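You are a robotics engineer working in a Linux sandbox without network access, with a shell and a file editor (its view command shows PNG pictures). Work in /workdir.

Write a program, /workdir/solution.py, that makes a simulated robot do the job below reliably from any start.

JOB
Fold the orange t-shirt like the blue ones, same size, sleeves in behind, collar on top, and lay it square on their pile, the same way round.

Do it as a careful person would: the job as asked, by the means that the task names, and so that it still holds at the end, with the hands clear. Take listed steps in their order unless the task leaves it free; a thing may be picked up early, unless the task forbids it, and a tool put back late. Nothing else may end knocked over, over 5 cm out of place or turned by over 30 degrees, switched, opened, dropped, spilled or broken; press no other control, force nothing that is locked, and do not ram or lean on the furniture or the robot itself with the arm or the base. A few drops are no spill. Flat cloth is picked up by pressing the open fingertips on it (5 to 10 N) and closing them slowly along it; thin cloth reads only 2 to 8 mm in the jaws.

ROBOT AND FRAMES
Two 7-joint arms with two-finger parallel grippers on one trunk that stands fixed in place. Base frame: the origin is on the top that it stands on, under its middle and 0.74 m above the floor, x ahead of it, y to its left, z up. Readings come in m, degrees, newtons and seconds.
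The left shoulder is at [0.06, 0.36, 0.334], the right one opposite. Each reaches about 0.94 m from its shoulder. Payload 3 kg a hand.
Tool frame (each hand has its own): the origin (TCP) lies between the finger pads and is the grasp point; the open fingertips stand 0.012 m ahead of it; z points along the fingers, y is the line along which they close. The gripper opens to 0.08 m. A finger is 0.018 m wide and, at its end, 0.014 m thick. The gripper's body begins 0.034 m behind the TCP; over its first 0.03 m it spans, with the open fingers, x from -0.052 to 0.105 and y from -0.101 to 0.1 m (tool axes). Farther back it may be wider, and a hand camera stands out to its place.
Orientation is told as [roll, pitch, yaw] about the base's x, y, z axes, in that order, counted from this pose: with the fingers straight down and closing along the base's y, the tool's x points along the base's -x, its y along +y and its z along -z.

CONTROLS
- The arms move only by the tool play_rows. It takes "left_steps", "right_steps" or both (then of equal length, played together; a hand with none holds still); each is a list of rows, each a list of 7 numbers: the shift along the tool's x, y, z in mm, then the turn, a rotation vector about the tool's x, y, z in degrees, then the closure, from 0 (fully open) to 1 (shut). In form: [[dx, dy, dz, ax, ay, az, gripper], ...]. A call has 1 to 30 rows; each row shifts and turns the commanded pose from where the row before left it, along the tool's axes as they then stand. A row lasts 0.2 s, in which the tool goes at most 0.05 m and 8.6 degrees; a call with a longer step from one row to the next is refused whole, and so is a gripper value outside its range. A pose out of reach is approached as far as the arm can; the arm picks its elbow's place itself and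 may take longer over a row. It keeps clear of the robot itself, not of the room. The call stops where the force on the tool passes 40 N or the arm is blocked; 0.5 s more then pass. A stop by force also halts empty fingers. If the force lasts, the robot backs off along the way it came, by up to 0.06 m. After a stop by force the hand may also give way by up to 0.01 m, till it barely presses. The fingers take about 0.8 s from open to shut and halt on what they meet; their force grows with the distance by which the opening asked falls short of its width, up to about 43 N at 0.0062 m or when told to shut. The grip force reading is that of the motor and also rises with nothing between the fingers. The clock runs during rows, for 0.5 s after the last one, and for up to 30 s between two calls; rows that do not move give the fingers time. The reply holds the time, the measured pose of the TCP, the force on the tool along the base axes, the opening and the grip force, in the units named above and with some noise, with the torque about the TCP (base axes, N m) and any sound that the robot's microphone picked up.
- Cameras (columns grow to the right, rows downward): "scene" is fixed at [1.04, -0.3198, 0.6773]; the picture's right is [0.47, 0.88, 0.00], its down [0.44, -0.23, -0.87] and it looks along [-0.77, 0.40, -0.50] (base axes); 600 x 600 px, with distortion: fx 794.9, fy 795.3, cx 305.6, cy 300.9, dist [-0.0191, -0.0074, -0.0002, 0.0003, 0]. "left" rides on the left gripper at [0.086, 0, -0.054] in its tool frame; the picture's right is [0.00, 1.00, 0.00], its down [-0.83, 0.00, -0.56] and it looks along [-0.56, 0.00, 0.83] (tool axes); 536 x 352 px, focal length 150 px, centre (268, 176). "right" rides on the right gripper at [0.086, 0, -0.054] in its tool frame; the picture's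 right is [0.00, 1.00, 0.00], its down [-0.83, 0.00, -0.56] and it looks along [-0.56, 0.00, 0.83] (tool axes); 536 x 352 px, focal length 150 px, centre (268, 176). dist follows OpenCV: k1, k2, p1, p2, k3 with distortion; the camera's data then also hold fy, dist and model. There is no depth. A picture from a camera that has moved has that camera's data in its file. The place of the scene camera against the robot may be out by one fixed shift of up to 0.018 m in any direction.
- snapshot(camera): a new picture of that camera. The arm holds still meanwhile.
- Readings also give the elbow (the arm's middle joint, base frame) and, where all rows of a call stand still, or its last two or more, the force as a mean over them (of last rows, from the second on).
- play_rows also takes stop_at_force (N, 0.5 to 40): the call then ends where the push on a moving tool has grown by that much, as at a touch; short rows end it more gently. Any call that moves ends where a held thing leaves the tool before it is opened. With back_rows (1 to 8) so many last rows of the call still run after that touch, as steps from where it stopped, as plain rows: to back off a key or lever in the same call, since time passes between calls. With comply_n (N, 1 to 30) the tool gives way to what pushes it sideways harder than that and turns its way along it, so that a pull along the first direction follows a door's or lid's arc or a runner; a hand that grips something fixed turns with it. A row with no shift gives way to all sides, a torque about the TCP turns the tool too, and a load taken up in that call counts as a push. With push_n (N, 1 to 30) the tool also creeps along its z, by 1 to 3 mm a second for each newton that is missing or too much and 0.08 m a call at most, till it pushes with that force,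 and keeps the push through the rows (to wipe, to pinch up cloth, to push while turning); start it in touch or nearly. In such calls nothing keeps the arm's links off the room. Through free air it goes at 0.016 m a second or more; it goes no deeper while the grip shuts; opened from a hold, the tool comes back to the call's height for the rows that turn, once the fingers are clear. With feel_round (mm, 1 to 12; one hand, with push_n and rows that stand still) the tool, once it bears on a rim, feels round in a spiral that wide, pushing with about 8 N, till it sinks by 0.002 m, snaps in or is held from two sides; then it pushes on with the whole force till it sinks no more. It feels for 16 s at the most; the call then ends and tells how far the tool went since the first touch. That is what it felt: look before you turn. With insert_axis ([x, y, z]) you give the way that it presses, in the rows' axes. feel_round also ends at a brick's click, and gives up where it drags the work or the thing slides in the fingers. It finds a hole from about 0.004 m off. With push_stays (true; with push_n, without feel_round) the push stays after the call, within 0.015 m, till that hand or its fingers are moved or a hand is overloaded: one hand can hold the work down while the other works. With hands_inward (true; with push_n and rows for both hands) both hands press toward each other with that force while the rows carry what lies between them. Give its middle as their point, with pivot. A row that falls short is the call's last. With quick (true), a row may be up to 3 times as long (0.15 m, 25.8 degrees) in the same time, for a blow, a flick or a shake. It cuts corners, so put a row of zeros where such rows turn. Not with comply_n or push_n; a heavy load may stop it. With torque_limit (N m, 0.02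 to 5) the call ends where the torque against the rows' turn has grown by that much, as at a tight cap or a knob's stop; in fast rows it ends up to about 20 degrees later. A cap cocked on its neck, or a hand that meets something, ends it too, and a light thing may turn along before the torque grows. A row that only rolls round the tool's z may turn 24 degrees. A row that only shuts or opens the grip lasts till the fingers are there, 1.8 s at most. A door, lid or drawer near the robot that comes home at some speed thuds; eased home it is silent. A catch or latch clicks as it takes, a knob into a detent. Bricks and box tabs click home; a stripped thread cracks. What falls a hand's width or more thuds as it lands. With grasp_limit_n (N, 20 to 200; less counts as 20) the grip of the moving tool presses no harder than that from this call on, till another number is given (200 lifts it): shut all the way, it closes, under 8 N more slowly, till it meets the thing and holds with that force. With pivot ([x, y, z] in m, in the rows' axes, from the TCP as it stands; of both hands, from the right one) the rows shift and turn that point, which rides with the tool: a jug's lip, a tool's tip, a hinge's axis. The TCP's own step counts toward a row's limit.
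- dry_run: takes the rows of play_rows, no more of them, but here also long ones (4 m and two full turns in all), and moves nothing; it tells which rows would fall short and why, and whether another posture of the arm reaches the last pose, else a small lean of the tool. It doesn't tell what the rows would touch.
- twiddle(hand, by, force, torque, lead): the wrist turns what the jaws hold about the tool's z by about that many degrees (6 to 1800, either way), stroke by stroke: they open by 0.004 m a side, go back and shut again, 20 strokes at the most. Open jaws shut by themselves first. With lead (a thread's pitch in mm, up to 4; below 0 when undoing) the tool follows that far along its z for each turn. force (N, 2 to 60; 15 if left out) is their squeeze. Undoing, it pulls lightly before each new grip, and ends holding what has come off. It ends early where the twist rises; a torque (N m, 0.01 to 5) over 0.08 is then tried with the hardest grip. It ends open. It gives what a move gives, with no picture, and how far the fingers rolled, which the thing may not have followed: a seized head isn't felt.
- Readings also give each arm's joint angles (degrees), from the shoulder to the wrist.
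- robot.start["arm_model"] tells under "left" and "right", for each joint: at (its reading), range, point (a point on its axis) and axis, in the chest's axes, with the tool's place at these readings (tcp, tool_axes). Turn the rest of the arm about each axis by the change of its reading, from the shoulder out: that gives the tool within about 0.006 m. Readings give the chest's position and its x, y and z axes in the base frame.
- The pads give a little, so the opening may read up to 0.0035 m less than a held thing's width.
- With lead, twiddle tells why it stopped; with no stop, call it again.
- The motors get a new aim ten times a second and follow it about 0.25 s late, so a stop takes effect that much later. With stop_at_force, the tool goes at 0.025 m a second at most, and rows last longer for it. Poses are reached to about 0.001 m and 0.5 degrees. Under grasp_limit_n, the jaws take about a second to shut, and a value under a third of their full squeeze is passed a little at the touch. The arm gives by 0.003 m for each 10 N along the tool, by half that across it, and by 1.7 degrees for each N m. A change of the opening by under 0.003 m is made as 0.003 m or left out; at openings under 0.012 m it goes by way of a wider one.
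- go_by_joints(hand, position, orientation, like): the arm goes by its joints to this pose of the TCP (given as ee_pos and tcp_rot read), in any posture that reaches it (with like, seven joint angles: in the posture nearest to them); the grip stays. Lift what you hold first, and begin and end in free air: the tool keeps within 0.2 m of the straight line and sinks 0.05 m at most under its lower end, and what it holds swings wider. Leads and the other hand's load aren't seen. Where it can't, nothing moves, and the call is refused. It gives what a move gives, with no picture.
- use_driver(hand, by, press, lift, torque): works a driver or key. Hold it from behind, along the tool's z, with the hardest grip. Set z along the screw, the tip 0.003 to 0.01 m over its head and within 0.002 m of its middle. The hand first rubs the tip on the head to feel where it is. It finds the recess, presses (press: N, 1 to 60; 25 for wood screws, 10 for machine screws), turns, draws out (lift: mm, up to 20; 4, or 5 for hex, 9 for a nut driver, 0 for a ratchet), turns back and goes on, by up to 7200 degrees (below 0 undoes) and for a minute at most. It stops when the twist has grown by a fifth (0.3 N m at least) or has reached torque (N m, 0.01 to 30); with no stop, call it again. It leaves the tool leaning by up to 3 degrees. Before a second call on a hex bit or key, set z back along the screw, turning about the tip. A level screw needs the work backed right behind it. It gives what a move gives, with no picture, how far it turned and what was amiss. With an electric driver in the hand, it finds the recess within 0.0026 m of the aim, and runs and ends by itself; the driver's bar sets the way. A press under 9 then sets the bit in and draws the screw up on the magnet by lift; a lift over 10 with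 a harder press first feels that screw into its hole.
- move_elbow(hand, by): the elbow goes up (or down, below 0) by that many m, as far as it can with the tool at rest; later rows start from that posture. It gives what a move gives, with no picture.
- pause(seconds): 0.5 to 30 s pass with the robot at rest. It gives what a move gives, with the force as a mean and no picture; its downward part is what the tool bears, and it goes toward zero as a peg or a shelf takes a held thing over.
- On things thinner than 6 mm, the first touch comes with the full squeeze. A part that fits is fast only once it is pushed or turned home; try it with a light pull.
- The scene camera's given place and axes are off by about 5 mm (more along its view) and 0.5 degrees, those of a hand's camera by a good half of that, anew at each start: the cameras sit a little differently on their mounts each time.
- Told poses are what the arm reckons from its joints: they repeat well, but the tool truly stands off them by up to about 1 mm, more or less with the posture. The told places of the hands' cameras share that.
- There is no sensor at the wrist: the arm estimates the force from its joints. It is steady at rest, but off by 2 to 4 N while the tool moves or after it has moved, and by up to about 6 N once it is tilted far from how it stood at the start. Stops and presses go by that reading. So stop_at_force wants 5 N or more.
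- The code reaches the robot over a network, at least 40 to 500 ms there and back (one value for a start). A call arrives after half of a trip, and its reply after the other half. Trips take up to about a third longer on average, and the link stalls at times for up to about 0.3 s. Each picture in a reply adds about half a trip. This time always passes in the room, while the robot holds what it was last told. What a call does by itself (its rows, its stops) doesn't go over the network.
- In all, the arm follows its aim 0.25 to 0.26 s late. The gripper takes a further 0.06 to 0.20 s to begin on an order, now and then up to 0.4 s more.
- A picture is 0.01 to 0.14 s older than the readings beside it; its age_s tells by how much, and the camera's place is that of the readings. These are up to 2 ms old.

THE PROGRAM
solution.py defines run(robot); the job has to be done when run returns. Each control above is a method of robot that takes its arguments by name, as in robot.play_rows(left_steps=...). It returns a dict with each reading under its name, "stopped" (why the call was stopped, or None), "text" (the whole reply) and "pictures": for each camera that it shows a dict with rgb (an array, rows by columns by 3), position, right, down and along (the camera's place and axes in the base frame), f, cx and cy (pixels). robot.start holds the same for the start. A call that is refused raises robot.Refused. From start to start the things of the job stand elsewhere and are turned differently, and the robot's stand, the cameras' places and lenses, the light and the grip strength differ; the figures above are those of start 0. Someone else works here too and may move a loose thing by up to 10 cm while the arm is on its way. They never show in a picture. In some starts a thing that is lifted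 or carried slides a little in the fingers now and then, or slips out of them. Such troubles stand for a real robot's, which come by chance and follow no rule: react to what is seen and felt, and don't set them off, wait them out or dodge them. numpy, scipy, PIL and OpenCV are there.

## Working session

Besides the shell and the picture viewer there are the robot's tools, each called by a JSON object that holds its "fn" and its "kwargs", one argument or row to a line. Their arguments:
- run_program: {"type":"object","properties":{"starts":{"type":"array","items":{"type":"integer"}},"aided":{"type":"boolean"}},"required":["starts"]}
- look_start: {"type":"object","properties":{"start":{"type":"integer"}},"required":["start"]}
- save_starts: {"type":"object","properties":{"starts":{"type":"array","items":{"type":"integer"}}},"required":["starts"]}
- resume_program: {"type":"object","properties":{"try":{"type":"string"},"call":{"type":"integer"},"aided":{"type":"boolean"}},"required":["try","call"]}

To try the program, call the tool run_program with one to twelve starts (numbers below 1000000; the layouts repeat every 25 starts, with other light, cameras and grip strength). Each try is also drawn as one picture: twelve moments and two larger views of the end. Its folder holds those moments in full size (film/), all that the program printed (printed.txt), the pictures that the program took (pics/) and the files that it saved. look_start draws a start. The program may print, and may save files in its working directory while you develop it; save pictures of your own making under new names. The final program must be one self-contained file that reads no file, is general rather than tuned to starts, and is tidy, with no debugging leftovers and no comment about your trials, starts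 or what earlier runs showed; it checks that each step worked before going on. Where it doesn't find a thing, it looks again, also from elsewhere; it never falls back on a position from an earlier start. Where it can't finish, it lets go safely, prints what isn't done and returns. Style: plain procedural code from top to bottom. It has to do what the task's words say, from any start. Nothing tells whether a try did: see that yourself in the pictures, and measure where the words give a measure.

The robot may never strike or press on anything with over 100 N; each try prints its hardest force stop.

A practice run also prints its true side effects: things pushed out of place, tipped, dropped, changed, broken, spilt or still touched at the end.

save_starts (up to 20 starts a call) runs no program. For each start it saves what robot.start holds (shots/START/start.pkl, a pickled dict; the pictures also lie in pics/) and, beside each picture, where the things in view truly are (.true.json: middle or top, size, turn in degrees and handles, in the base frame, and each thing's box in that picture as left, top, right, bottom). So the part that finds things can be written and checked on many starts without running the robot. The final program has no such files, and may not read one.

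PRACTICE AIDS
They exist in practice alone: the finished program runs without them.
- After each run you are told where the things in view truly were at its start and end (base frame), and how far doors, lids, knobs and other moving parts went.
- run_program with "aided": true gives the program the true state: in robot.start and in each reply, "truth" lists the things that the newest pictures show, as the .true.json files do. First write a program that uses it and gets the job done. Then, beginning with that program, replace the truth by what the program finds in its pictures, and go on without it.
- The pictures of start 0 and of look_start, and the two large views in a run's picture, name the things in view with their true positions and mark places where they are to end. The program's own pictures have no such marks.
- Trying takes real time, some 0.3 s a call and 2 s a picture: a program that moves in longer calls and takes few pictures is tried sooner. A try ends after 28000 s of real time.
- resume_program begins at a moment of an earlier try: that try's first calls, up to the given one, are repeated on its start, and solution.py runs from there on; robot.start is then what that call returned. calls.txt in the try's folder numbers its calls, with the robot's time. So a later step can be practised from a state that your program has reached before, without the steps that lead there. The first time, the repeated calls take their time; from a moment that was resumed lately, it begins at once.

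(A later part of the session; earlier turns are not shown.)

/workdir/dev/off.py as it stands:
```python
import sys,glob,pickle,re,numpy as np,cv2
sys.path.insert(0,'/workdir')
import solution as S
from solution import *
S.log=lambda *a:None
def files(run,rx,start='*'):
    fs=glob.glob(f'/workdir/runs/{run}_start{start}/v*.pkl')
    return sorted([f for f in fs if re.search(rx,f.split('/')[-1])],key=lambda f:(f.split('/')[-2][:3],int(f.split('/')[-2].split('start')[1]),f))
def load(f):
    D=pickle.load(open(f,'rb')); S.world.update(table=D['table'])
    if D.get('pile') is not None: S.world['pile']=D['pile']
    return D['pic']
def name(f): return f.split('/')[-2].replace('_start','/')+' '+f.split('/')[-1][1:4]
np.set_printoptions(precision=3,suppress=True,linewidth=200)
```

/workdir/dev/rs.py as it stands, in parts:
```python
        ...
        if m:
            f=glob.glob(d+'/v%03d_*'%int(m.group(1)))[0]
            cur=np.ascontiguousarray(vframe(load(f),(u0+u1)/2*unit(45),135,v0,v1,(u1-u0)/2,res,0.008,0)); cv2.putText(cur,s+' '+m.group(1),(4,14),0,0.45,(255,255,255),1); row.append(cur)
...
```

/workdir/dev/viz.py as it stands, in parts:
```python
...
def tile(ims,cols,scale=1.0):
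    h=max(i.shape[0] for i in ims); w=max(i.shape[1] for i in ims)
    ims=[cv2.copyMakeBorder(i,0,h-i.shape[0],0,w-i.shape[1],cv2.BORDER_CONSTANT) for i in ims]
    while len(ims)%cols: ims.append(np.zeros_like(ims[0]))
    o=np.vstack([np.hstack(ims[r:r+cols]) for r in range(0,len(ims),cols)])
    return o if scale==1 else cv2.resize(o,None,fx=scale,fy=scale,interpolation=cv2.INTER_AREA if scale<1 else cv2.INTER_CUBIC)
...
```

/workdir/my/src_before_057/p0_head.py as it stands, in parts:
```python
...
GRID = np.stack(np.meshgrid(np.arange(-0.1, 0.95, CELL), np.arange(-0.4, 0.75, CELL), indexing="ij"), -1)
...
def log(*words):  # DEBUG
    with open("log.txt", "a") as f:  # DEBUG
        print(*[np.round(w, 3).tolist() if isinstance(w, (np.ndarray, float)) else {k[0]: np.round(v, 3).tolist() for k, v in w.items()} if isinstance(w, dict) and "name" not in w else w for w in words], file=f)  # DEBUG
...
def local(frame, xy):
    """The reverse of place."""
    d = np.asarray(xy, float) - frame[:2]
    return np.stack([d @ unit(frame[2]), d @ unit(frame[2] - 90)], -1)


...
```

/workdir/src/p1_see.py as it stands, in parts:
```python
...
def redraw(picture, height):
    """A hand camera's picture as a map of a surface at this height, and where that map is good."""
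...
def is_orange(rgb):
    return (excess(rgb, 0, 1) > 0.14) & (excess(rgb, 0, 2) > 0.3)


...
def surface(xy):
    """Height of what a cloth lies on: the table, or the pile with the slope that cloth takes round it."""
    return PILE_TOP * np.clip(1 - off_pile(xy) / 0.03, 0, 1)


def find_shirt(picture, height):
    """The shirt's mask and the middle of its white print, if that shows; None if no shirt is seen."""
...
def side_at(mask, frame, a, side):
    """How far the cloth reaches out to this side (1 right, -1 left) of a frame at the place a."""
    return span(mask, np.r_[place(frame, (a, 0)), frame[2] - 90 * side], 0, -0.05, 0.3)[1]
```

```bash
cd /workdir; ls runs | tail -30; cat dev/sum.py; cat dev/brief.sh; for s in 50 51 57 58 61 67 68 71 72 74; do echo == $s; awk '/^RESULT/{print; exit} /^(side|more|near edge|edges|box|END|rough|crease|final crease|sleeve)/' runs/063_start$s/log.txt | cut -c1-200 | grep -v '^sleeve' | sed 's/{.l.: \[[^]]*\], .r.: \[[^]]*\]}//'; done
```

```text
056_start43
056_start46
056_start47
057_start52
057_start53
057_start55
057_start56
057_start59
057_start60
057_start62
057_start63
057_start64
057_start66
057_start69
057_start70
058_start66
059_start55
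060_start53
061_start63
062_start52
063_start50
063_start51
063_start57
063_start58
063_start61
063_start67
063_start68
063_start71
063_start72
063_start74
import sys,re,glob,ast,numpy as np
def nums(s): return [float(x) for x in re.findall(r'-?\d+\.?\d*(?:e-?\d+)?|nan',s.replace('float64',''))]
mm=lambda v:' '.join('nan' if x!=x else '%d'%round(x*1000) for x in v)
for d in sorted(glob.glob(f'/workdir/runs/{sys.argv[1]}_start*'),key=lambda d:int(d.split('start')[-1])):
    if sys.argv[2:] and d.split('start')[-1] not in sys.argv[2:]: continue
    out=[d.split('start')[-1]+':']
    for l in open(d+'/log.txt'):
        n=nums(l)
        if l.startswith('lane'): out.append(l.split()[2][0]+'%d'%(100*n[-1]))
        elif l.startswith('near edge'): out.append('near[%s]'%mm([n[0],n[3]]))
        elif l.startswith('edges'): out.append('w[%s]'%mm((np.array(n[:5])+n[5:])[[0,2,3]]))
        elif l.startswith('crease'): out.append('c[%s]'%mm(n))
        elif l.startswith('final crease'): out.append('f[%s]'%mm(n))
        elif l.startswith('rough'): out.append('r[%s]'%mm(n))
        elif l.startswith('shake'): out.append('SHAKE'+('?' if 'None' in l else ''))
        elif l.startswith('PILE'): out.append('PILE!')
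        elif l.startswith('spots') and l.endswith('None\n'): out.append('x')
        elif l.startswith('MISSED'): out.append('MISS')
        elif l.startswith('END'): out.append('END proud[%s] turn %d size[%s] out %s print[%s]'%(mm(n[:4]),n[6],mm(n[7:9]),mm(n[9:10]),mm(n[10:12]))+(' '+' '.join('%.2f'%x for x in n[12:]) if n[12:] else ''))
        elif l.startswith('RESULT'): out.append('=> '+l[7:].strip()[:45]+'\n   ')
    print(' '.join(out).rstrip())
#!/bin/bash
# brief.sh RUN regex [starts]
run=$1; rx=$2; shift 2
for d in $( [ $# -gt 0 ] && for s in "$@"; do echo runs/${run}_start$s; done || ls -dv runs/${run}_start* ); do echo "== ${d##*_}"; grep -E "$rx" $d/log.txt | sed 's/np.float64//g' | cut -c1-${W:-170}; done
== 50
rough 0.02 0.301 0.397
rough 0.016 0.315 0.39
side -1 {'l': 0.09, 'r': 0.073} 
more left 0.02 [0.286, -0.049]
more right -0.003 [0.026, -0.04]
near edge [0.09, 0.093, 0.091, 0.088] [0.381, -0.148, 135.558] 1.0 lane 0.165 off [[-0.011, -0.0], [-0.011, -0.004]]
side 1 {'l': 0.093, 'r': 0.067} 
more left -0.015 [0.247, 0.028]
more right -0.009 [0.016, 0.007]
edges [[0.076, 0.082, 0.082, 0.083, 0.081], [0.079, 0.087, 0.089, 0.096, 0.085]]
box [0.25, -0.015, 133.511] 0.39 0.172 out 0.014 in -0.021 [0.407, 0.196]
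box [0.25, 0.038, 135.754] 0.384 0.175 out 0.011 in -0.02 [0.402, 0.194]
crease [-0.212, -0.202] -0.075 0.005
final crease [-0.202, -0.198]
box [0.312, -0.015, 134.68] 0.197 0.178 out 0.008 in -0.019 [0.206, 0.192]
box [0.337, 0.004, -43.219] 0.196 0.18 out 0.01 in -0.017 [0.206, 0.196]
END proud [0.017, 0.014, -0.011, 0.005] box [0.009, -0.0] -0.783 0.216 0.19 out 0.012 print [-0.032, 0.002]
RESULT None 408.2
== 51
rough 0.023 0.284 0.408
rough 0.019 0.291 0.396
side -1 {'l': 0.09, 'r': 0.073} 
more left -0.001 [0.308, -0.048]
more right 0.015 [0.025, -0.043]
near edge [0.092, 0.092, 0.092, 0.086] [0.379, -0.13, 138.889] 0.913 lane 0.165 off [[0.001, 0.011], [-0.0, -0.011]]
side 1 {'l': 0.094, 'r': 0.067} 
more left 0.02 [0.304, 0.058]
more right -0.011 [0.025, 0.008]
edges [[0.073, 0.078, 0.08, 0.074, 0.067], [0.07, 0.076, 0.097, 0.102, 0.098]]
box [0.236, 0.002, 134.516] 0.399 0.167 out 0.01 in -0.02 [0.417, 0.184]
box [0.268, 0.06, 135.495] 0.39 0.172 out 0.011 in -0.021 [0.411, 0.188]
crease [-0.215, -0.222] -0.065 -0.003
final crease [-0.212, -0.218]
box [0.333, 0.039, 136.625] 0.198 0.172 out 0.01 in -0.02 [0.212, 0.182]
box [0.305, -0.014, -44.889] 0.198 0.177 out 0.009 in -0.019 [0.213, 0.187]
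END proud [0.01, 0.011, -0.003, 0.009] box [0.004, -0.0] -0.461 0.22 0.191 out 0.008 print [-0.018, -0.038]
RESULT it does not lie neatly on the pile 543.3
== 57
rough 0.018 0.305 0.411
side -1 {'l': 0.09, 'r': 0.073} 
more left -0.023 [0.305, 0.006]
more right -0.003 [0.029, -0.037]
near edge [0.073, 0.075, 0.075, 0.08] [0.389, -0.138, 133.357] 1.0 lane 0.19 off [[-0.007, -0.012], [-0.007, -0.003]]
side 1 {'l': 0.102, 'r': 0.083} 
more left -0.019 [0.291, 0.0]
more right 0.018 [0.03, 0.04]
edges [[0.059, 0.058, 0.053, 0.053, 0.048], [0.097, 0.105, 0.115, 0.121, 0.118]]
box [0.273, 0.027, 129.961] 0.411 0.167 out 0.01 in -0.017 [0.428, 0.18]
box [0.274, 0.057, 135.853] 0.407 0.17 out 0.01 in -0.017 [0.423, 0.181]
crease [-0.216, -0.224] -0.062 -0.004
final crease [-0.218, -0.213]
box [0.328, 0.011, 135.541] 0.209 0.172 out 0.01 in -0.018 [0.222, 0.177]
box [0.34, -0.007, -46.018] 0.209 0.172 out 0.008 in -0.017 [0.219, 0.178]
END proud [0.009, 0.008, -0.002, -0.005] box [0.002, 0.006] -2.264 0.22 0.172 out 0.011 print [-0.031, -0.001]
RESULT None 323.6
== 58
rough 0.014 0.296 0.406
side -1 {'l': 0.092, 'r': 0.075} 
more left 0.001 [0.297, -0.009]
more right -0.009 [0.037, -0.047]
near edge [0.082, 0.097, 0.1, 0.099] [0.379, -0.147, 133.22] 1.0 lane 0.165 off [[-0.01, -0.001], [-0.01, 0.009]]
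side 1 {'l': 0.084, 'r': 0.07} 
more left 0.0 [0.296, -0.016]
more right -0.004 [0.024, 0.016]
edges [[0.072, 0.089, 0.094, 0.097, 0.101], [0.081, 0.083, 0.089, 0.091, 0.088]]
box [0.24, -0.004, 133.732] 0.409 0.181 out 0.007 in -0.028 [0.422, 0.194]
box [0.247, 0.033, 135.694] 0.405 0.182 out 0.008 in -0.027 [0.418, 0.194]
crease [-0.248, -0.227] -0.035 0.008
final crease [-0.205, -0.206]
box [0.279, -0.007, 136.471] 0.201 0.187 out 0.006 in -0.014 [0.21, 0.191]
box [0.292, -0.04, -47.075] 0.204 0.186 out 0.006 in -0.014 [0.214, 0.191]
END proud [0.016, 0.018, -0.004, 0.011] box [0.005, 0.001] -4.858 0.228 0.2 out 0.009 print [-0.027, -0.008]
RESULT None 387.1
== 61
rough 0.012 0.304 0.422
side -1 {'l': 0.089, 'r': 0.072} 
more left -0.019 [0.32, 0.01]
more right -0.01 [0.028, -0.029]
near edge [0.067, 0.072, 0.077, 0.078] [0.376, -0.147, 135.611] 1.0 lane 0.165 off [[-0.004, -0.009], [-0.004, -0.007]]
side 1 {'l': 0.101, 'r': 0.085} 
more left -0.01 [0.301, 0.048]
more right -0.002 [0.026, 0.047]
edges [[0.053, 0.061, 0.067, 0.069, 0.072], [0.093, 0.097, 0.097, 0.1, 0.096]]
box [0.241, 0.008, 136.884] 0.415 0.164 out 0.013 in -0.016 [0.433, 0.182]
box [0.274, 0.06, 137.265] 0.413 0.165 out 0.012 in -0.017 [0.428, 0.183]
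crease [-0.223, -0.213] -0.06 0.005
final crease [-0.219, -0.22]
box [0.324, 0.023, 139.291] 0.208 0.165 out 0.01 in -0.018 [0.221, 0.175]
box [0.338, -0.01, -45.887] 0.209 0.167 out 0.009 in -0.018 [0.221, 0.176]
END proud [0.016, -0.005, -0.0, 0.001] box [0.003, -0.004] 1.893 0.225 0.17 out 0.01 print [-0.028, -0.002]
RESULT None 354.9
== 67
rough 0.013 0.304 0.417
side -1 {'l': 0.089, 'r': 0.072} 
more left -0.025 [0.296, -0.035]
more right 0.001 [0.029, -0.039]
near edge [0.073, 0.076, 0.08, 0.085] [0.386, -0.144, 130.219] 0.992 lane 0.19 off [[-0.005, -0.019], [-0.007, 0.009]]
side 1 {'l': 0.095, 'r': 0.082} 
more left -0.014 [0.304, -0.01]
more right 0.002 [0.027, 0.041]
edges [[0.053, 0.063, 0.074, 0.083, 0.092], [0.096, 0.092, 0.087, 0.086, 0.085]]
box [0.261, 0.015, 134.279] 0.418 0.162 out 0.01 in -0.016 [0.435, 0.179]
box [0.276, 0.054, 137.14] 0.414 0.163 out 0.01 in -0.016 [0.429, 0.182]
crease [-0.224, -0.224] -0.05 0.0
final crease [-0.209, -0.207]
box [0.319, 0.019, 135.785] 0.202 0.168 out 0.007 in -0.018 [0.212, 0.176]
box [0.348, -0.009, -33.875] 0.204 0.17 out 0.008 in -0.018 [0.215, 0.177]
box [0.34, -0.01, -37.122] 0.204 0.171 out 0.008 in -0.018 [0.216, 0.178]
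END proud [-0.001, -0.006, 0.004, -0.004] box [-0.005, -0.001] -0.227 0.215 0.165 out 0.007 print [-0.035, 0.004]
RESULT None 410.9
== 68
rough 0.012 0.299 0.432
side -1 {'l': 0.093, 'r': 0.076} 
more left 0.013 [0.316, -0.038]
more right -0.002 [0.026, -0.046]
near edge [0.085, 0.091, 0.094, 0.097] [0.376, -0.148, 132.816] 1.0 lane 0.165 off [[-0.005, -0.004], [-0.005, 0.008]]
side 1 {'r': 0.074} {'r': [0.466, -0.028, 0.014, 132.816, 0.0, 0.0, 0.5]}
more right 0.008 [0.027, 0.024]
side 1 {'r': 0.092} {'r': [0.301, 0.216, 0.014, 132.816, 0.0, 0.0, 0.5]}
more right -0.005 [0.318, 0.014]
edges [[0.068, 0.078, 0.085, 0.09, 0.084], [0.09, 0.101, 0.103, 0.097, 0.095]]
box [0.24, 0.011, 134.739] 0.425 0.183 out 0.011 in -0.018 [0.443, 0.194]
box [0.272, 0.056, 135.299] 0.423 0.185 out 0.01 in -0.018 [0.44, 0.195]
crease [-0.251, -0.239] -0.025 0.006
final crease [-0.2, -0.201]
box [0.296, 0.022, 143.485] 0.203 0.183 out 0.01 in -0.013 [0.211, 0.199]
box [0.316, -0.02, -48.103] 0.204 0.185 out 0.009 in -0.016 [0.217, 0.199]
END proud [0.006, 0.001, -0.002, 0.014] box [-0.0, -0.009] 3.205 0.219 0.193 out 0.009 print [-0.04, -0.002]
RESULT None 376.4
== 71
rough 0.021 0.302 0.426
rough 0.033 0.273 0.399
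rough 0.025 0.282 0.409
rough 0.013 0.296 0.414
side -1 {'l': 0.09, 'r': 0.073} 
more left -0.011 [0.303, -0.024]
more right -0.008 [0.027, -0.034]
near edge [0.076, 0.083, 0.085, 0.085] [0.38, -0.143, 136.271] 1.0 lane 0.165 off [[-0.01, 0.002], [-0.01, -0.005]]
side 1 {'r': 0.077} {'r': [0.455, -0.026, 0.014, 136.271, 0.0, 0.0, 0.5]}
more right -0.001 [0.027, 0.042]
side 1 {'r': 0.098} {'r': [0.294, 0.21, 0.014, 156.271, 0.0, 0.0, 0.5]}
more right -0.011 [0.306, 0.025]
edges [[0.059, 0.072, 0.078, 0.079, 0.083], [0.09, 0.093, 0.096, 0.101, 0.099]]
box [0.237, 0.006, 137.481] 0.421 0.173 out 0.01 in -0.018 [0.436, 0.189]
box [0.269, 0.061, 135.43] 0.417 0.175 out 0.008 in -0.019 [0.433, 0.19]
crease [-0.242, -0.221] -0.039 0.008
final crease [-0.197, -0.201]
box [0.302, 0.022, 139.616] 0.202 0.177 out 0.006 in -0.019 [0.213, 0.183]
box [0.323, -0.001, -46.382] 0.204 0.178 out 0.005 in -0.02 [0.214, 0.184]
END proud [0.014, 0.017, 0.0, 0.011] box [0.002, 0.0] -0.873 0.225 0.202 out 0.012 print [-0.03, 0.019]
RESULT it does not lie neatly on the pile 568.2
== 72
rough 0.017 0.301 0.419
side -1 {'l': 0.092, 'r': 0.075} 
more left 0.031 [0.298, -0.039]
more right -0.001 [0.041, -0.045]
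near edge [0.082, 0.083, 0.083, 0.082] [0.377, -0.146, 135.443] 0.944 lane 0.165 off [[-0.007, -0.002], [-0.007, -0.004]]
side 1 {'r': 0.076} {'r': [0.463, -0.023, 0.014, 135.443, 0.0, 0.0, 0.5]}
more right -0.013 [0.025, 0.029]
side 1 {'r': 0.104} {'r': [0.297, 0.191, 0.014, 155.443, 0.0, 0.0, 0.5]}
more right 0.008 [0.294, 0.047]
edges [[0.068, 0.075, 0.079, 0.081, 0.073], [0.08, 0.105, 0.119, 0.121, 0.104]]
box [0.244, 0.009, 135.113] 0.414 0.187 out 0.011 in -0.031 [0.432, 0.204]
box [0.253, 0.041, 136.177] 0.41 0.19 out 0.011 in -0.031 [0.428, 0.207]
crease [-0.235, -0.227] -0.053 0.004
final crease [-0.212, -0.217]
box [0.295, 0.003, 140.304] 0.205 0.196 out 0.01 in -0.029 [0.22, 0.206]
box [0.315, -0.029, -35.39] 0.207 0.2 out 0.012 in -0.027 [0.223, 0.21]
box [0.311, -0.028, -45.743] 0.208 0.199 out 0.009 in -0.028 [0.222, 0.21]
END proud [0.016, 0.026, -0.003, 0.016] box [0.004, 0.004] 2.975 0.229 0.218 out 0.01 print [-0.029, 0.016]
RESULT it does not lie neatly on the pile 367.1
== 74
rough 0.011 0.304 0.407
side -1 {'l': 0.089, 'r': 0.072} 
more left -0.016 [0.302, 0.01]
more right -0.017 [0.023, -0.03]
near edge [0.063, 0.073, 0.074, 0.08] [0.385, -0.139, 133.487] 0.992 lane 0.19 off [[-0.008, -0.015], [-0.008, -0.007]]
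side 1 {'l': 0.101, 'r': 0.086} 
more left 0.005 [0.305, 0.044]
more right 0.002 [0.025, 0.05]
edges [[0.046, 0.059, 0.067, 0.078, 0.084], [0.103, 0.104, 0.102, 0.102, 0.102]]
box [0.261, 0.018, 137.061] 0.411 0.17 out 0.015 in -0.018 [0.439, 0.19]
box [0.273, 0.058, 136.239] 0.407 0.174 out 0.013 in -0.018 [0.434, 0.194]
crease [-0.223, -0.226] -0.06 -0.001
final crease [-0.215, -0.215]
box [0.32, 0.015, 136.997] 0.205 0.178 out 0.009 in -0.021 [0.217, 0.187]
box [0.333, -0.003, -47.592] 0.206 0.181 out 0.008 in -0.019 [0.217, 0.189]
END proud [0.014, -0.002, -0.002, 0.015] box [0.003, -0.006] 1.946 0.223 0.184 out 0.009 print [-0.031, 0.005]
RESULT None 383.3
```

```bash
cd /workdir; ls runs/057_start52 | head -80 | tr '\n' ' '; echo; cat runs/057_start52/printed.txt | tail -5; cat dev/close.py; cat dev/seq.py; ls dev my | head -100 | tr '\n' ' '
```

```text
calls.txt film film.png log.txt pics printed.txt solution.py v001_left_.pkl v002_right_.pkl v003_left_.pkl v004_right_spread.pkl v005_left_raw_hover.pkl v006_right_raw_hover.pkl v007_scene_hang.pkl v008_scene_start.pkl v009_right_spread.pkl v010_left_raw_hover.pkl v011_right_raw_hover.pkl v012_scene_hang.pkl v013_scene_start.pkl v014_right_spread.pkl v015_left_raw_fold.pkl v016_right_raw_fold.pkl v017_right_first.pkl v018_right_near.pkl v019_right_raw_fold.pkl v020_right_corner.pkl v021_right_raw_fold.pkl v022_right_strip.pkl v023_right_out.pkl v024_left_up.pkl v025_right_up.pkl v026_left_loop.pkl v027_right_loop.pkl v028_right_packet.pkl v029_right_turned.pkl v030_left_pile.pkl v031_left_end.pkl 
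Not done: it does not lie neatly on the pile.
import sys,os,re,pickle
sys.path.insert(0,'/workdir/dev')
from viz import *
# close.py run tagregex size cols [starts] : close-ups centred on the orange (maps) or crops (scene)
run,rx,size,mc=sys.argv[1],sys.argv[2],int(sys.argv[3]),int(sys.argv[4])
dirs=[f'/workdir/runs/{run}_start{s}' for s in sys.argv[5:]] or sorted(glob.glob(f'/workdir/runs/{run}_start*'),key=lambda d:int(d.split('start')[-1]))
H=float(os.environ.get('H',0.17)); ims=[]
for d in dirs:
    fs=[f for f in sorted(glob.glob(d+'/v*.pkl')) if re.search(rx,os.path.basename(f))]
    if os.environ.get('SEL'): fs=eval('fs[%s]'%os.environ['SEL'])
    row=[]
    for f in fs:
        D=pickle.load(open(f,'rb')); p=D['pic']
        if 'scene' in f or 'raw' in f:
            c=[int(x) for x in os.environ.get('CROP','0,600,0,600').split(',')]
            im=p['rgb'][...,::-1]
            if 'scene' in f: im=im[c[2]:c[3],c[0]:c[1]]
            im=cv2.resize(im,(size,int(size*im.shape[0]/im.shape[1])),interpolation=cv2.INTER_AREA)
        else:
            end='end' in f; z=0.055 if end else 0.01
            if end: O,T=D['pile']['frame'][:2],D['pile']['frame'][2]
            else:
                T=135; big=frame(p,np.array([0.35,0.05]),T,-0.35,0.35,0.35,0.005,z,0).astype(float)
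                m=(big[...,2]>1.35*big[...,1])&(big[...,2]>1.9*big[...,0]); r,c=np.nonzero(m)
                O=np.array([0.35,0.05])+(0.35-(r.min()+r.max())/2*0.005)*unit(135)+((c.min()+c.max())/2*0.005-0.35)*unit(45)
            res=2*H/size; im=np.ascontiguousarray(frame(p,O,T,-H,H,H,res,z,0))
            if end:
                w,l=0.189/2/res,0.229/2/res; cv2.rectangle(im,(int(size/2-w),int(size/2-l)),(int(size/2+w),int(size/2+l)),(255,255,255),1)
        im=np.ascontiguousarray(im); cv2.putText(im,d.split('_')[-1][5:]+' '+os.path.basename(f)[1:-4],(4,14),0,0.45,(255,255,255),1); row.append(im)
    if not os.environ.get('FLOW') and row:
        while len(row)%mc: row.append(np.zeros_like(row[0]))
    ims+=row
cv2.imwrite('/workdir/my/a.png',tile(ims,mc))
import sys,os; sys.path.insert(0,'/workdir/dev')
from off import *
from viz import frame as vframe, tile
run,start,rx=sys.argv[1:4]; res=float(os.environ.get('RES',0.0015)); cols=int(os.environ.get('COLS',6))
u0,u1,v0,v1=[float(x) for x in os.environ.get('WIN','0.03,0.36,-0.43,0.08').split(',')]
ims=[]
for f in files(run,rx,start):
    p=pickle.load(open(f,'rb'))['pic']; w=int((u1-u0)/res); h=int((v1-v0)/res)
    if 'scene' in f:
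        c=[int(x) for x in os.environ.get('CROP','100,400,100,560').split(',')]
        im=cv2.resize(p['rgb'][c[2]:c[3],c[0]:c[1],::-1],(w,h),interpolation=cv2.INTER_AREA)
    else:
        im=np.ascontiguousarray(vframe(p,(u0+u1)/2*unit(45),135,v0,v1,(u1-u0)/2,res,float(os.environ.get('Z',0.008)),0))
        for gu in np.arange(np.ceil(u0/0.05)*0.05,u1,0.05):
            for gv in np.arange(np.ceil(v0/0.05)*0.05,v1,0.05):
                cv2.drawMarker(im,(int(round((gu-u0)/res)),int(round((v1-gv)/res))),(255,255,255),cv2.MARKER_CROSS,3,1)
    im=np.ascontiguousarray(im); cv2.putText(im,f.split('/')[-1][5:-4],(4,14),0,0.45,(255,255,255),1); ims.append(im)
cv2.imwrite('/workdir/my/a.png',tile(ims,cols))
dev: ab.py brief.sh close.py col.py dodge.py e1.py e10.py e11.py e12.py e13.py e14.py e15.py e16.py e17.py e18.py e19.py e2.py e20.py e21.py e22.py e3.py e4.py e5.py e6.py e7.py e8.py e9.py ed.py elb.sh fr.py ik.py jh.py layouts.py lib0.py lib1.py mk.py mv.sh off.py place.py rs.py seq.py sheet.py show.py slip.py sum.py viz.py x9.sh  my: a.png b.png op1res.png s28a.png scenes1.png scenes2.png src_before_044 src_before_047 src_before_057 t1.py t10.py t11.py t2.py t3.py t4.py t5.py t6.py t7.py t8.npy t8.py t9.py 
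```

```bash
cd /workdir; python3 dev/sum.py 057; python3 dev/sum.py 056
```

```text
52: t28 h25 near[76 88] w[135 170 167] MISS c[-232 -227 -53 2] f[-208 -213] END proud[-3 30 7 12] turn -1 size[219 199] out 22 print[-32 -12] => it does not lie neatly on the pile 444.9
53: t26 h22 near[45 64] => its first side is not folded in 206.4
55: t29 h27 near[80 78] w[147 170 170] c[-232 -211 -63 8] f[-218 -211] END proud[-2 6 14 15] turn 0 size[224 183] out 17 print[-32 7] => it does not lie neatly on the pile 355.3
56: t27 h26 near[73 83] w[156 171 175] c[-233 -214 -60 8] f[-209 -210] END proud[12 7 6 10] turn 2 size[229 193] out 9 print[-33 3] => None 445.2
59: t28 h26 near[93 97] w[150 177 179] c[-215 -211 -75 2] f[-214 -211] END proud[-2 3 7 3] turn 1 size[216 186] out 13 print[-30 -5] => None 349.5
60: t30 h27 near[83 97] w[144 168 169] c[-240 -233 -33 3] f[-201 -213] END proud[6 6 8 -11] turn 1 size[224 174] out 11 print[-33 -12] => None 334.9
62: x t29 h24 near[59 75] w[137 157 163] c[-233 -228 -34 2] f[-212 -213] END proud[3 -6 10 3] turn -3 size[224 167] out 9 print[-32 5] => None 461.1
63: t30 h24 near[68 69] => its first side is not folded in 176.8
64: t29 h28 near[73 83] w[138 163 174] c[-251 -240 -25 5] f[-201 -213] END proud[14 2 5 5] turn 0 size[233 182] out 10 print[-32 2] => None 348.4
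66: t28 h26 near[81 79] w[142 174 177] c[-223 -204 -75 8] f[-207 -203] END proud[-6 20 10 1] turn 4 size[208 195] out 15 print[-47 3] => it does not lie neatly on the pile 343.7
69: t27 h27 near[69 86] w[143 177 182] c[-240 -235 -38 2] f[-202 -214] END proud[-4 13 17 5] turn -5 size[231 186] out 11 print[-28 14] => None 347.9
70: t28 h27 near[75 84] near[73 93] w[142 159 162] c[-229 -213 -58 8] f[-214 -213] END proud[5 -2 10 2] turn 0 size[224 171] out 12 print[-30 -1] => None 413.1
25: t27 h24 near[102 93] w[172 199 192] c[-240 -261 -75 -75 9 45] c[-233 -186 -66 -30 51 0] f[-177 -192] END proud[3 24 3 17] turn 1 size[220 217] out 8 print[-41 2] => it does not lie neatly on the pile 426.7
26: t25 x h44 h29 x x x x x x x x t43 h30 x x x h33 => the orange shirt could not be spread out 544.
29: t28 h26 near[87 87] w[160 184 186] c[-284 -250 -75 -75 58 0] c[-230 -229 -17 -75 2 0] f[-204 -219] END proud[-2 14 16 13] turn -1 size[226 207] out 13 print[-29 3] => None 352.6
32: t29 h28 near[78 79] w[167 180 178] c[-243 -238 -75 -75 45 37] c[-210 -210 -30 -38 0 0] f[-183 -186] END proud[10 11 12 6] turn -4 size[238 186] out 8 print[-26 12] => None 372.6
33: t28 h28 near[106 109] w[180 183 180] c[-230 -246 -75 -75 18 45] c[-220 -231 -57 -30 0 15] f[-207 -203] END proud[2 24 7 4] turn -2 size[221 192] out 14 print[-32 -17] => it does not lie neatly on the pile 384.4
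36: t30 h28 near[100 97] w[168 175 174] c[-248 -229 -75 -75 45 13] c[-166 -202 -30 -62 0 47] f[-181 -184] END proud[-3 11 8 19] turn 0 size[220 193] out 14 print[-30 -4] => it does not lie neatly on the pile 390.9
40: t28 h26 near[62 68] => its first side is not folded in 210.9
43: x t29 h29 near[74 97] w[152 175 174] c[-260 -248 -75 -75 45 25] c[-232 -217 -30 -50 15 0] f[-185 -194] END proud[13 10 14 4] turn -4 size[241 180] out 11 print[-16 1] => None 471.6
46: t26 h28 near[92 82] w[161 180 169] c[-249 -236 -75 -75 45 23] c[-216 -225 -30 -52 3 18] f[-200 -206] END proud[8 0 5 6] turn 0 size[227 178] out 8 print[-31 0] => None 346.2
47: t26 h26 near[79 92] w[160 176 179] c[-254 -234 -75 -75 45 11] c[-175 -219 -30 -64 0 49] f[-188 -185] END proud[-1 21 5 4] turn -1 size[220 198] out 8 print[-36 -3] => it does not lie neatly on the pile 354.6
```

```bash
cd /workdir; H=0.16 FLOW=1 SEL=0:1 python3 dev/close.py 063 _end 360 4
```

```text
(no output)
```

View /workdir/my/a.png

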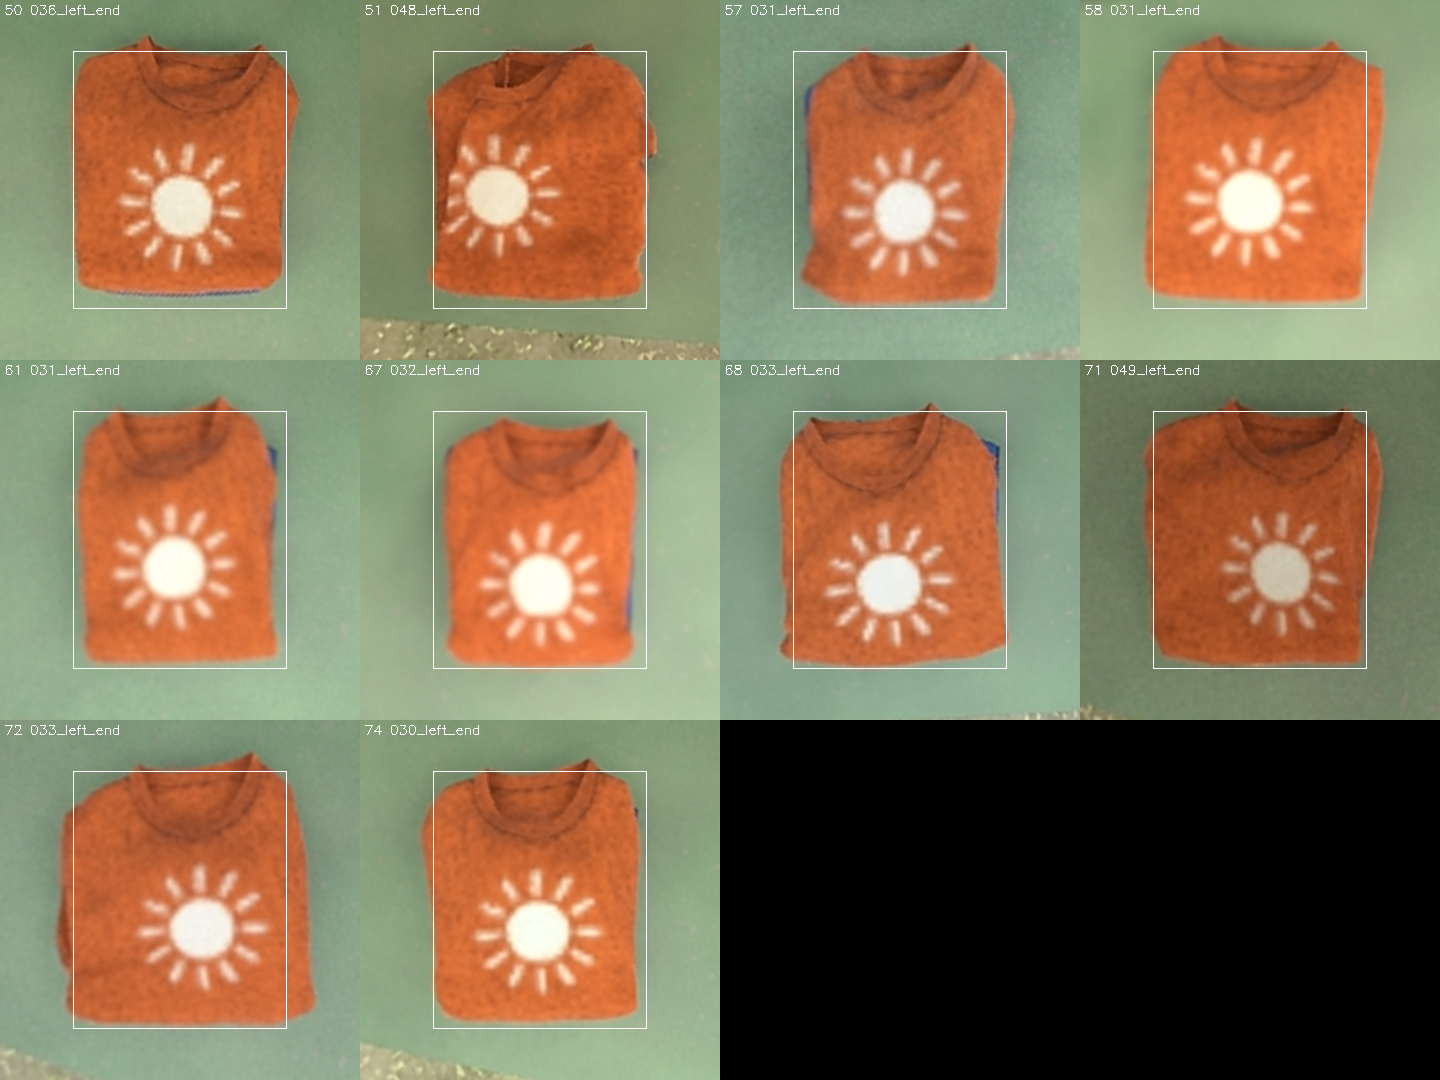

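```bash
cd /workdir; cat dev/off.py; cat dev/viz.py | head -60; cat > my/t12.py <<'E'
import sys,os,re; sys.path.insert(0,'/workdir/dev')
from off import *
from viz import frame as vframe, tile
def nums(s): return [float(x) for x in re.findall(r'-?\d+\.?\d*(?:e-?\d+)?|nan',s.replace('float64',''))]
run=sys.argv[1]; ims=[]
for s in sys.argv[2:]:
    d=f'/workdir/runs/{run}_start{s}'; fr=None; on=False; row=[]
    for l in open(d+'/log.txt'):
        if l.startswith('near edge'): fr=np.array(nums(l)[4:7]); on=True; last=prev
        if l.startswith('photo'):
            prev=l
        if l.startswith('near edge'): l=last
        if on and l.startswith('photo'):
            n=int(l.split()[1]); f=glob.glob(d+'/v%03d_*'%n)[0]; p=pickle.load(open(f,'rb'))['pic']
            z=0.022 if 'raw' in f else 0.008; res=0.0016
            im=np.ascontiguousarray(vframe(p,fr[:2],fr[2],-0.05,0.47,0.2,res,z,0))
            for b in (-0.1,-0.05,0,0.05,0.1):
                for a in np.arange(0,0.45,0.05): cv2.drawMarker(im,(int((b+0.2)/res),int((0.47-a)/res)),(255,255,255),cv2.MARKER_CROSS,3,1)
            cv2.putText(im,s+' '+os.path.basename(f)[1:-4],(4,14),0,0.45,(255,255,255),1); row.append(im)
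        if l.startswith('edges'): break
    while len(row)<5: row.append(np.zeros_like(row[0]))
    ims+=row[-5:]
cv2.imwrite('/workdir/my/a.png',tile(ims,5))
E
python3 my/t12.py 063 57 72 67 58
```

```text
import sys,glob,pickle,re,numpy as np,cv2
sys.path.insert(0,'/workdir')
import solution as S
from solution import *
S.log=lambda *a:None
def files(run,rx,start='*'):
    fs=glob.glob(f'/workdir/runs/{run}_start{start}/v*.pkl')
    return sorted([f for f in fs if re.search(rx,f.split('/')[-1])],key=lambda f:(f.split('/')[-2][:3],int(f.split('/')[-2].split('start')[1]),f))
def load(f):
    D=pickle.load(open(f,'rb')); S.world.update(table=D['table'])
    if D.get('pile') is not None: S.world['pile']=D['pile']
    return D['pic']
def name(f): return f.split('/')[-2].replace('_start','/')+' '+f.split('/')[-1][1:4]
np.set_printoptions(precision=3,suppress=True,linewidth=200)
import numpy as np, cv2, pickle, glob, json, sys
def project(pic, P):
    d = P - np.asarray(pic["position"])
    z = d @ np.asarray(pic["along"])
    x = d @ np.asarray(pic["right"]) / np.maximum(z,1e-4); y = d @ np.asarray(pic["down"]) / np.maximum(z,1e-4)
    if "dist" in pic:
        k1,k2,p1,p2,k3 = pic["dist"]; r2 = np.minimum(x*x+y*y,2)
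        s = 1+k1*r2+k2*r2*r2+k3*r2**3
        x,y = x*s+2*p1*x*y+p2*(r2+2*x*x), y*s+p1*(r2+2*y*y)+2*p2*x*y
    u = pic["cx"]+pic["f"]*x; v = pic["cy"]+pic.get("fy",pic["f"])*y
    u = np.where(z>1e-3,u,-1e4)
    return u,v
def top(pic, x0=-0.3,x1=1.0,y0=-0.6,y1=0.9,res=0.002,z=0.0,grid=0.1):
    xs = np.arange(x1,x0,-res); ys = np.arange(y1,y0,-res)
    X,Y = np.meshgrid(xs,ys,indexing="ij")
    u,v = project(pic,np.stack([X,Y,np.full_like(X,z)],-1))
    im = cv2.remap(np.ascontiguousarray(pic["rgb"][...,::-1]),u.astype("f4"),v.astype("f4"),cv2.INTER_CUBIC)
    if grid:
        for gx in np.arange(np.ceil(x0/grid)*grid,x1,grid):
            for gy in np.arange(np.ceil(y0/grid)*grid,y1,grid):
                c=(int(round((y1-gy)/res)),int(round((x1-gx)/res)))
                cv2.drawMarker(im,c,(255,255,255),cv2.MARKER_CROSS,5,1)
            cv2.putText(im,"%.2f"%gx,(2,int((x1-gx)/res)+4),0,0.4,(0,255,255),1)
        for gy in np.arange(np.ceil(y0/grid)*grid,y1,grid):
            cv2.putText(im,"%.2f"%gy,(int((y1-gy)/res)-14,12),0,0.4,(0,255,255),1)
    return im
def load(p):
    if p.endswith('.png'):
        d=json.load(open(p[:-4]+'.json')); d={k:(np.array(v) if isinstance(v,list) else v) for k,v in d.items()}
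        d['rgb']=cv2.imread(p)[...,::-1].copy(); return d
    return pickle.load(open(p,"rb"))["pic"]
def tile(ims,cols,scale=1.0):
    h=max(i.shape[0] for i in ims); w=max(i.shape[1] for i in ims)
    ims=[cv2.copyMakeBorder(i,0,h-i.shape[0],0,w-i.shape[1],cv2.BORDER_CONSTANT) for i in ims]
    while len(ims)%cols: ims.append(np.zeros_like(ims[0]))
    o=np.vstack([np.hstack(ims[r:r+cols]) for r in range(0,len(ims),cols)])
    return o if scale==1 else cv2.resize(o,None,fx=scale,fy=scale,interpolation=cv2.INTER_AREA if scale<1 else cv2.INTER_CUBIC)
def unit(d): return np.array([np.cos(np.radians(d)),np.sin(np.radians(d))])
def frame(pic,O,A,a0,a1,b,res=0.001,z=0.0,grid=0.05):
    aa=np.arange(a1,a0,-res); bb=np.arange(-b,b,res)
    AA,BB=np.meshgrid(aa,bb,indexing='ij')
    P=np.array(O)+AA[...,None]*unit(A)+BB[...,None]*unit(A-90)
    u,v=project(pic,np.concatenate([P,np.full_like(P[...,:1],z)],-1))
    im=cv2.remap(np.ascontiguousarray(pic["rgb"][...,::-1]),u.astype("f4"),v.astype("f4"),cv2.INTER_CUBIC)
    if grid:
        for ga in np.arange(np.ceil(a0/grid)*grid,a1,grid):
            for gb in np.arange(np.ceil(-b/grid)*grid,b,grid):
                cv2.drawMarker(im,(int(round((gb+b)/res)),int(round((a1-ga)/res))),(255,255,255),cv2.MARKER_CROSS,5,1)
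            cv2.putText(im,"%.2f"%ga,(2,int((a1-ga)/res)+4),0,0.4,(0,255,255),1)
        for gb in np.arange(np.ceil(-b/grid)*grid,b,grid):
            cv2.putText(im,"%.2f"%gb,(int((gb+b)/res)-14,12),0,0.4,(0,255,255),1)
    return im
```

View /workdir/my/a.png

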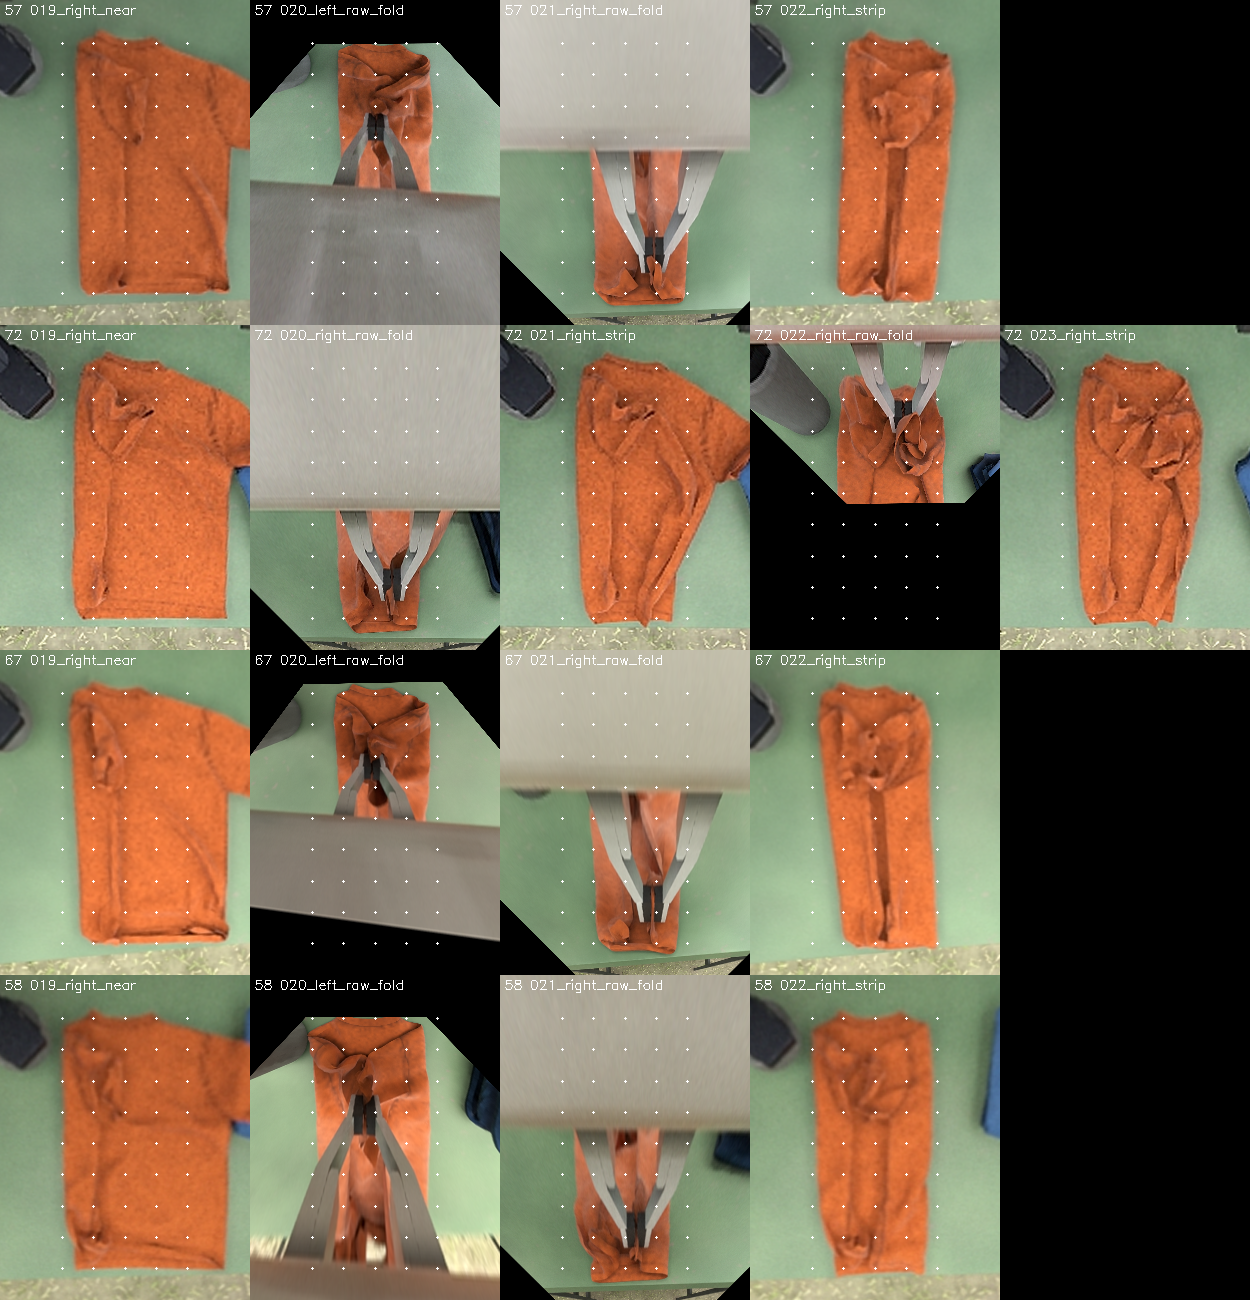

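```bash
cd /workdir; cat > my/t13.py <<'E'
import sys,os,re; sys.path.insert(0,'/workdir/dev')
from off import *
def nums(s): return [float(x) for x in re.findall(r'-?\d+\.?\d*(?:e-?\d+)?|nan',s.replace('float64',''))]
rows=[]
for d in sorted(glob.glob('/workdir/runs/05[6-9]_start*')+glob.glob('/workdir/runs/06*_start*')):
    fr=None; pend=[]; side=0
    for l in open(d+'/log.txt'):
        if l.startswith('near edge'): fr=np.array(nums(l)[4:7]); pend=[]
        if l.startswith('side'): side=int(l.split()[1]); two="'l'" in l and "'r'" in l
        if l.startswith('photo'): f=glob.glob(d+'/v%03d_*'%int(l.split()[1]))[0]
        if l.startswith('more') and side==1 and fr is not None:
            n=nums(l); p=load(f); out=[]
            for z in (0.004,0.012,0.02,0.028):
                rgb,seen=redraw(p,z); ab=local(fr,GRID[ndimage.binary_opening(is_orange(rgb)&seen,iterations=2)])
                be=np.abs(ab[:,0]-n[1])<0.03
                out.append((-ab[be,1].min(),ab[be,1].max()))
            pend.append((l.split()[1],two,n[0],n[1],n[2],np.array(out)))
        if l.startswith('edges') and fr is not None:
            m=find_shirt(load(f),surface(GRID)+0.008)['mask']
            for h,two,more,a,b,out in pend:
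                aa=(0.04,0.06) if a<0.15 else (0.26,0.29,0.32)
                e=np.mean([[side_at(m,fr,x,s) for s in (-1,1)] for x in aa],0)
                rows.append((a>0.15,two,more,b,*out.ravel(),*e))
                print(d[-11:],h[0],int(two),'more %.3f a %.3f b %.3f'%(more,a,b),out[:,0],out[:,1],'final',e,'%.3f'%e.sum())
            pend=[]
np.save('my/t13.npy',np.array(rows,float))
E
python3 my/t13.py | sort -k2,3 -s | awk '{print}' | cut -c1-170 | awk '$7>0.15'
```

```text
Traceback (most recent call last):
  File "/workdir/my/t13.py", line 16, in <module>
    out.append((-ab[be,1].min(),ab[be,1].max()))
                 ~~~~~~~~~~~~^^
ValueError: zero-size array to reduction operation minimum which has no identity
```

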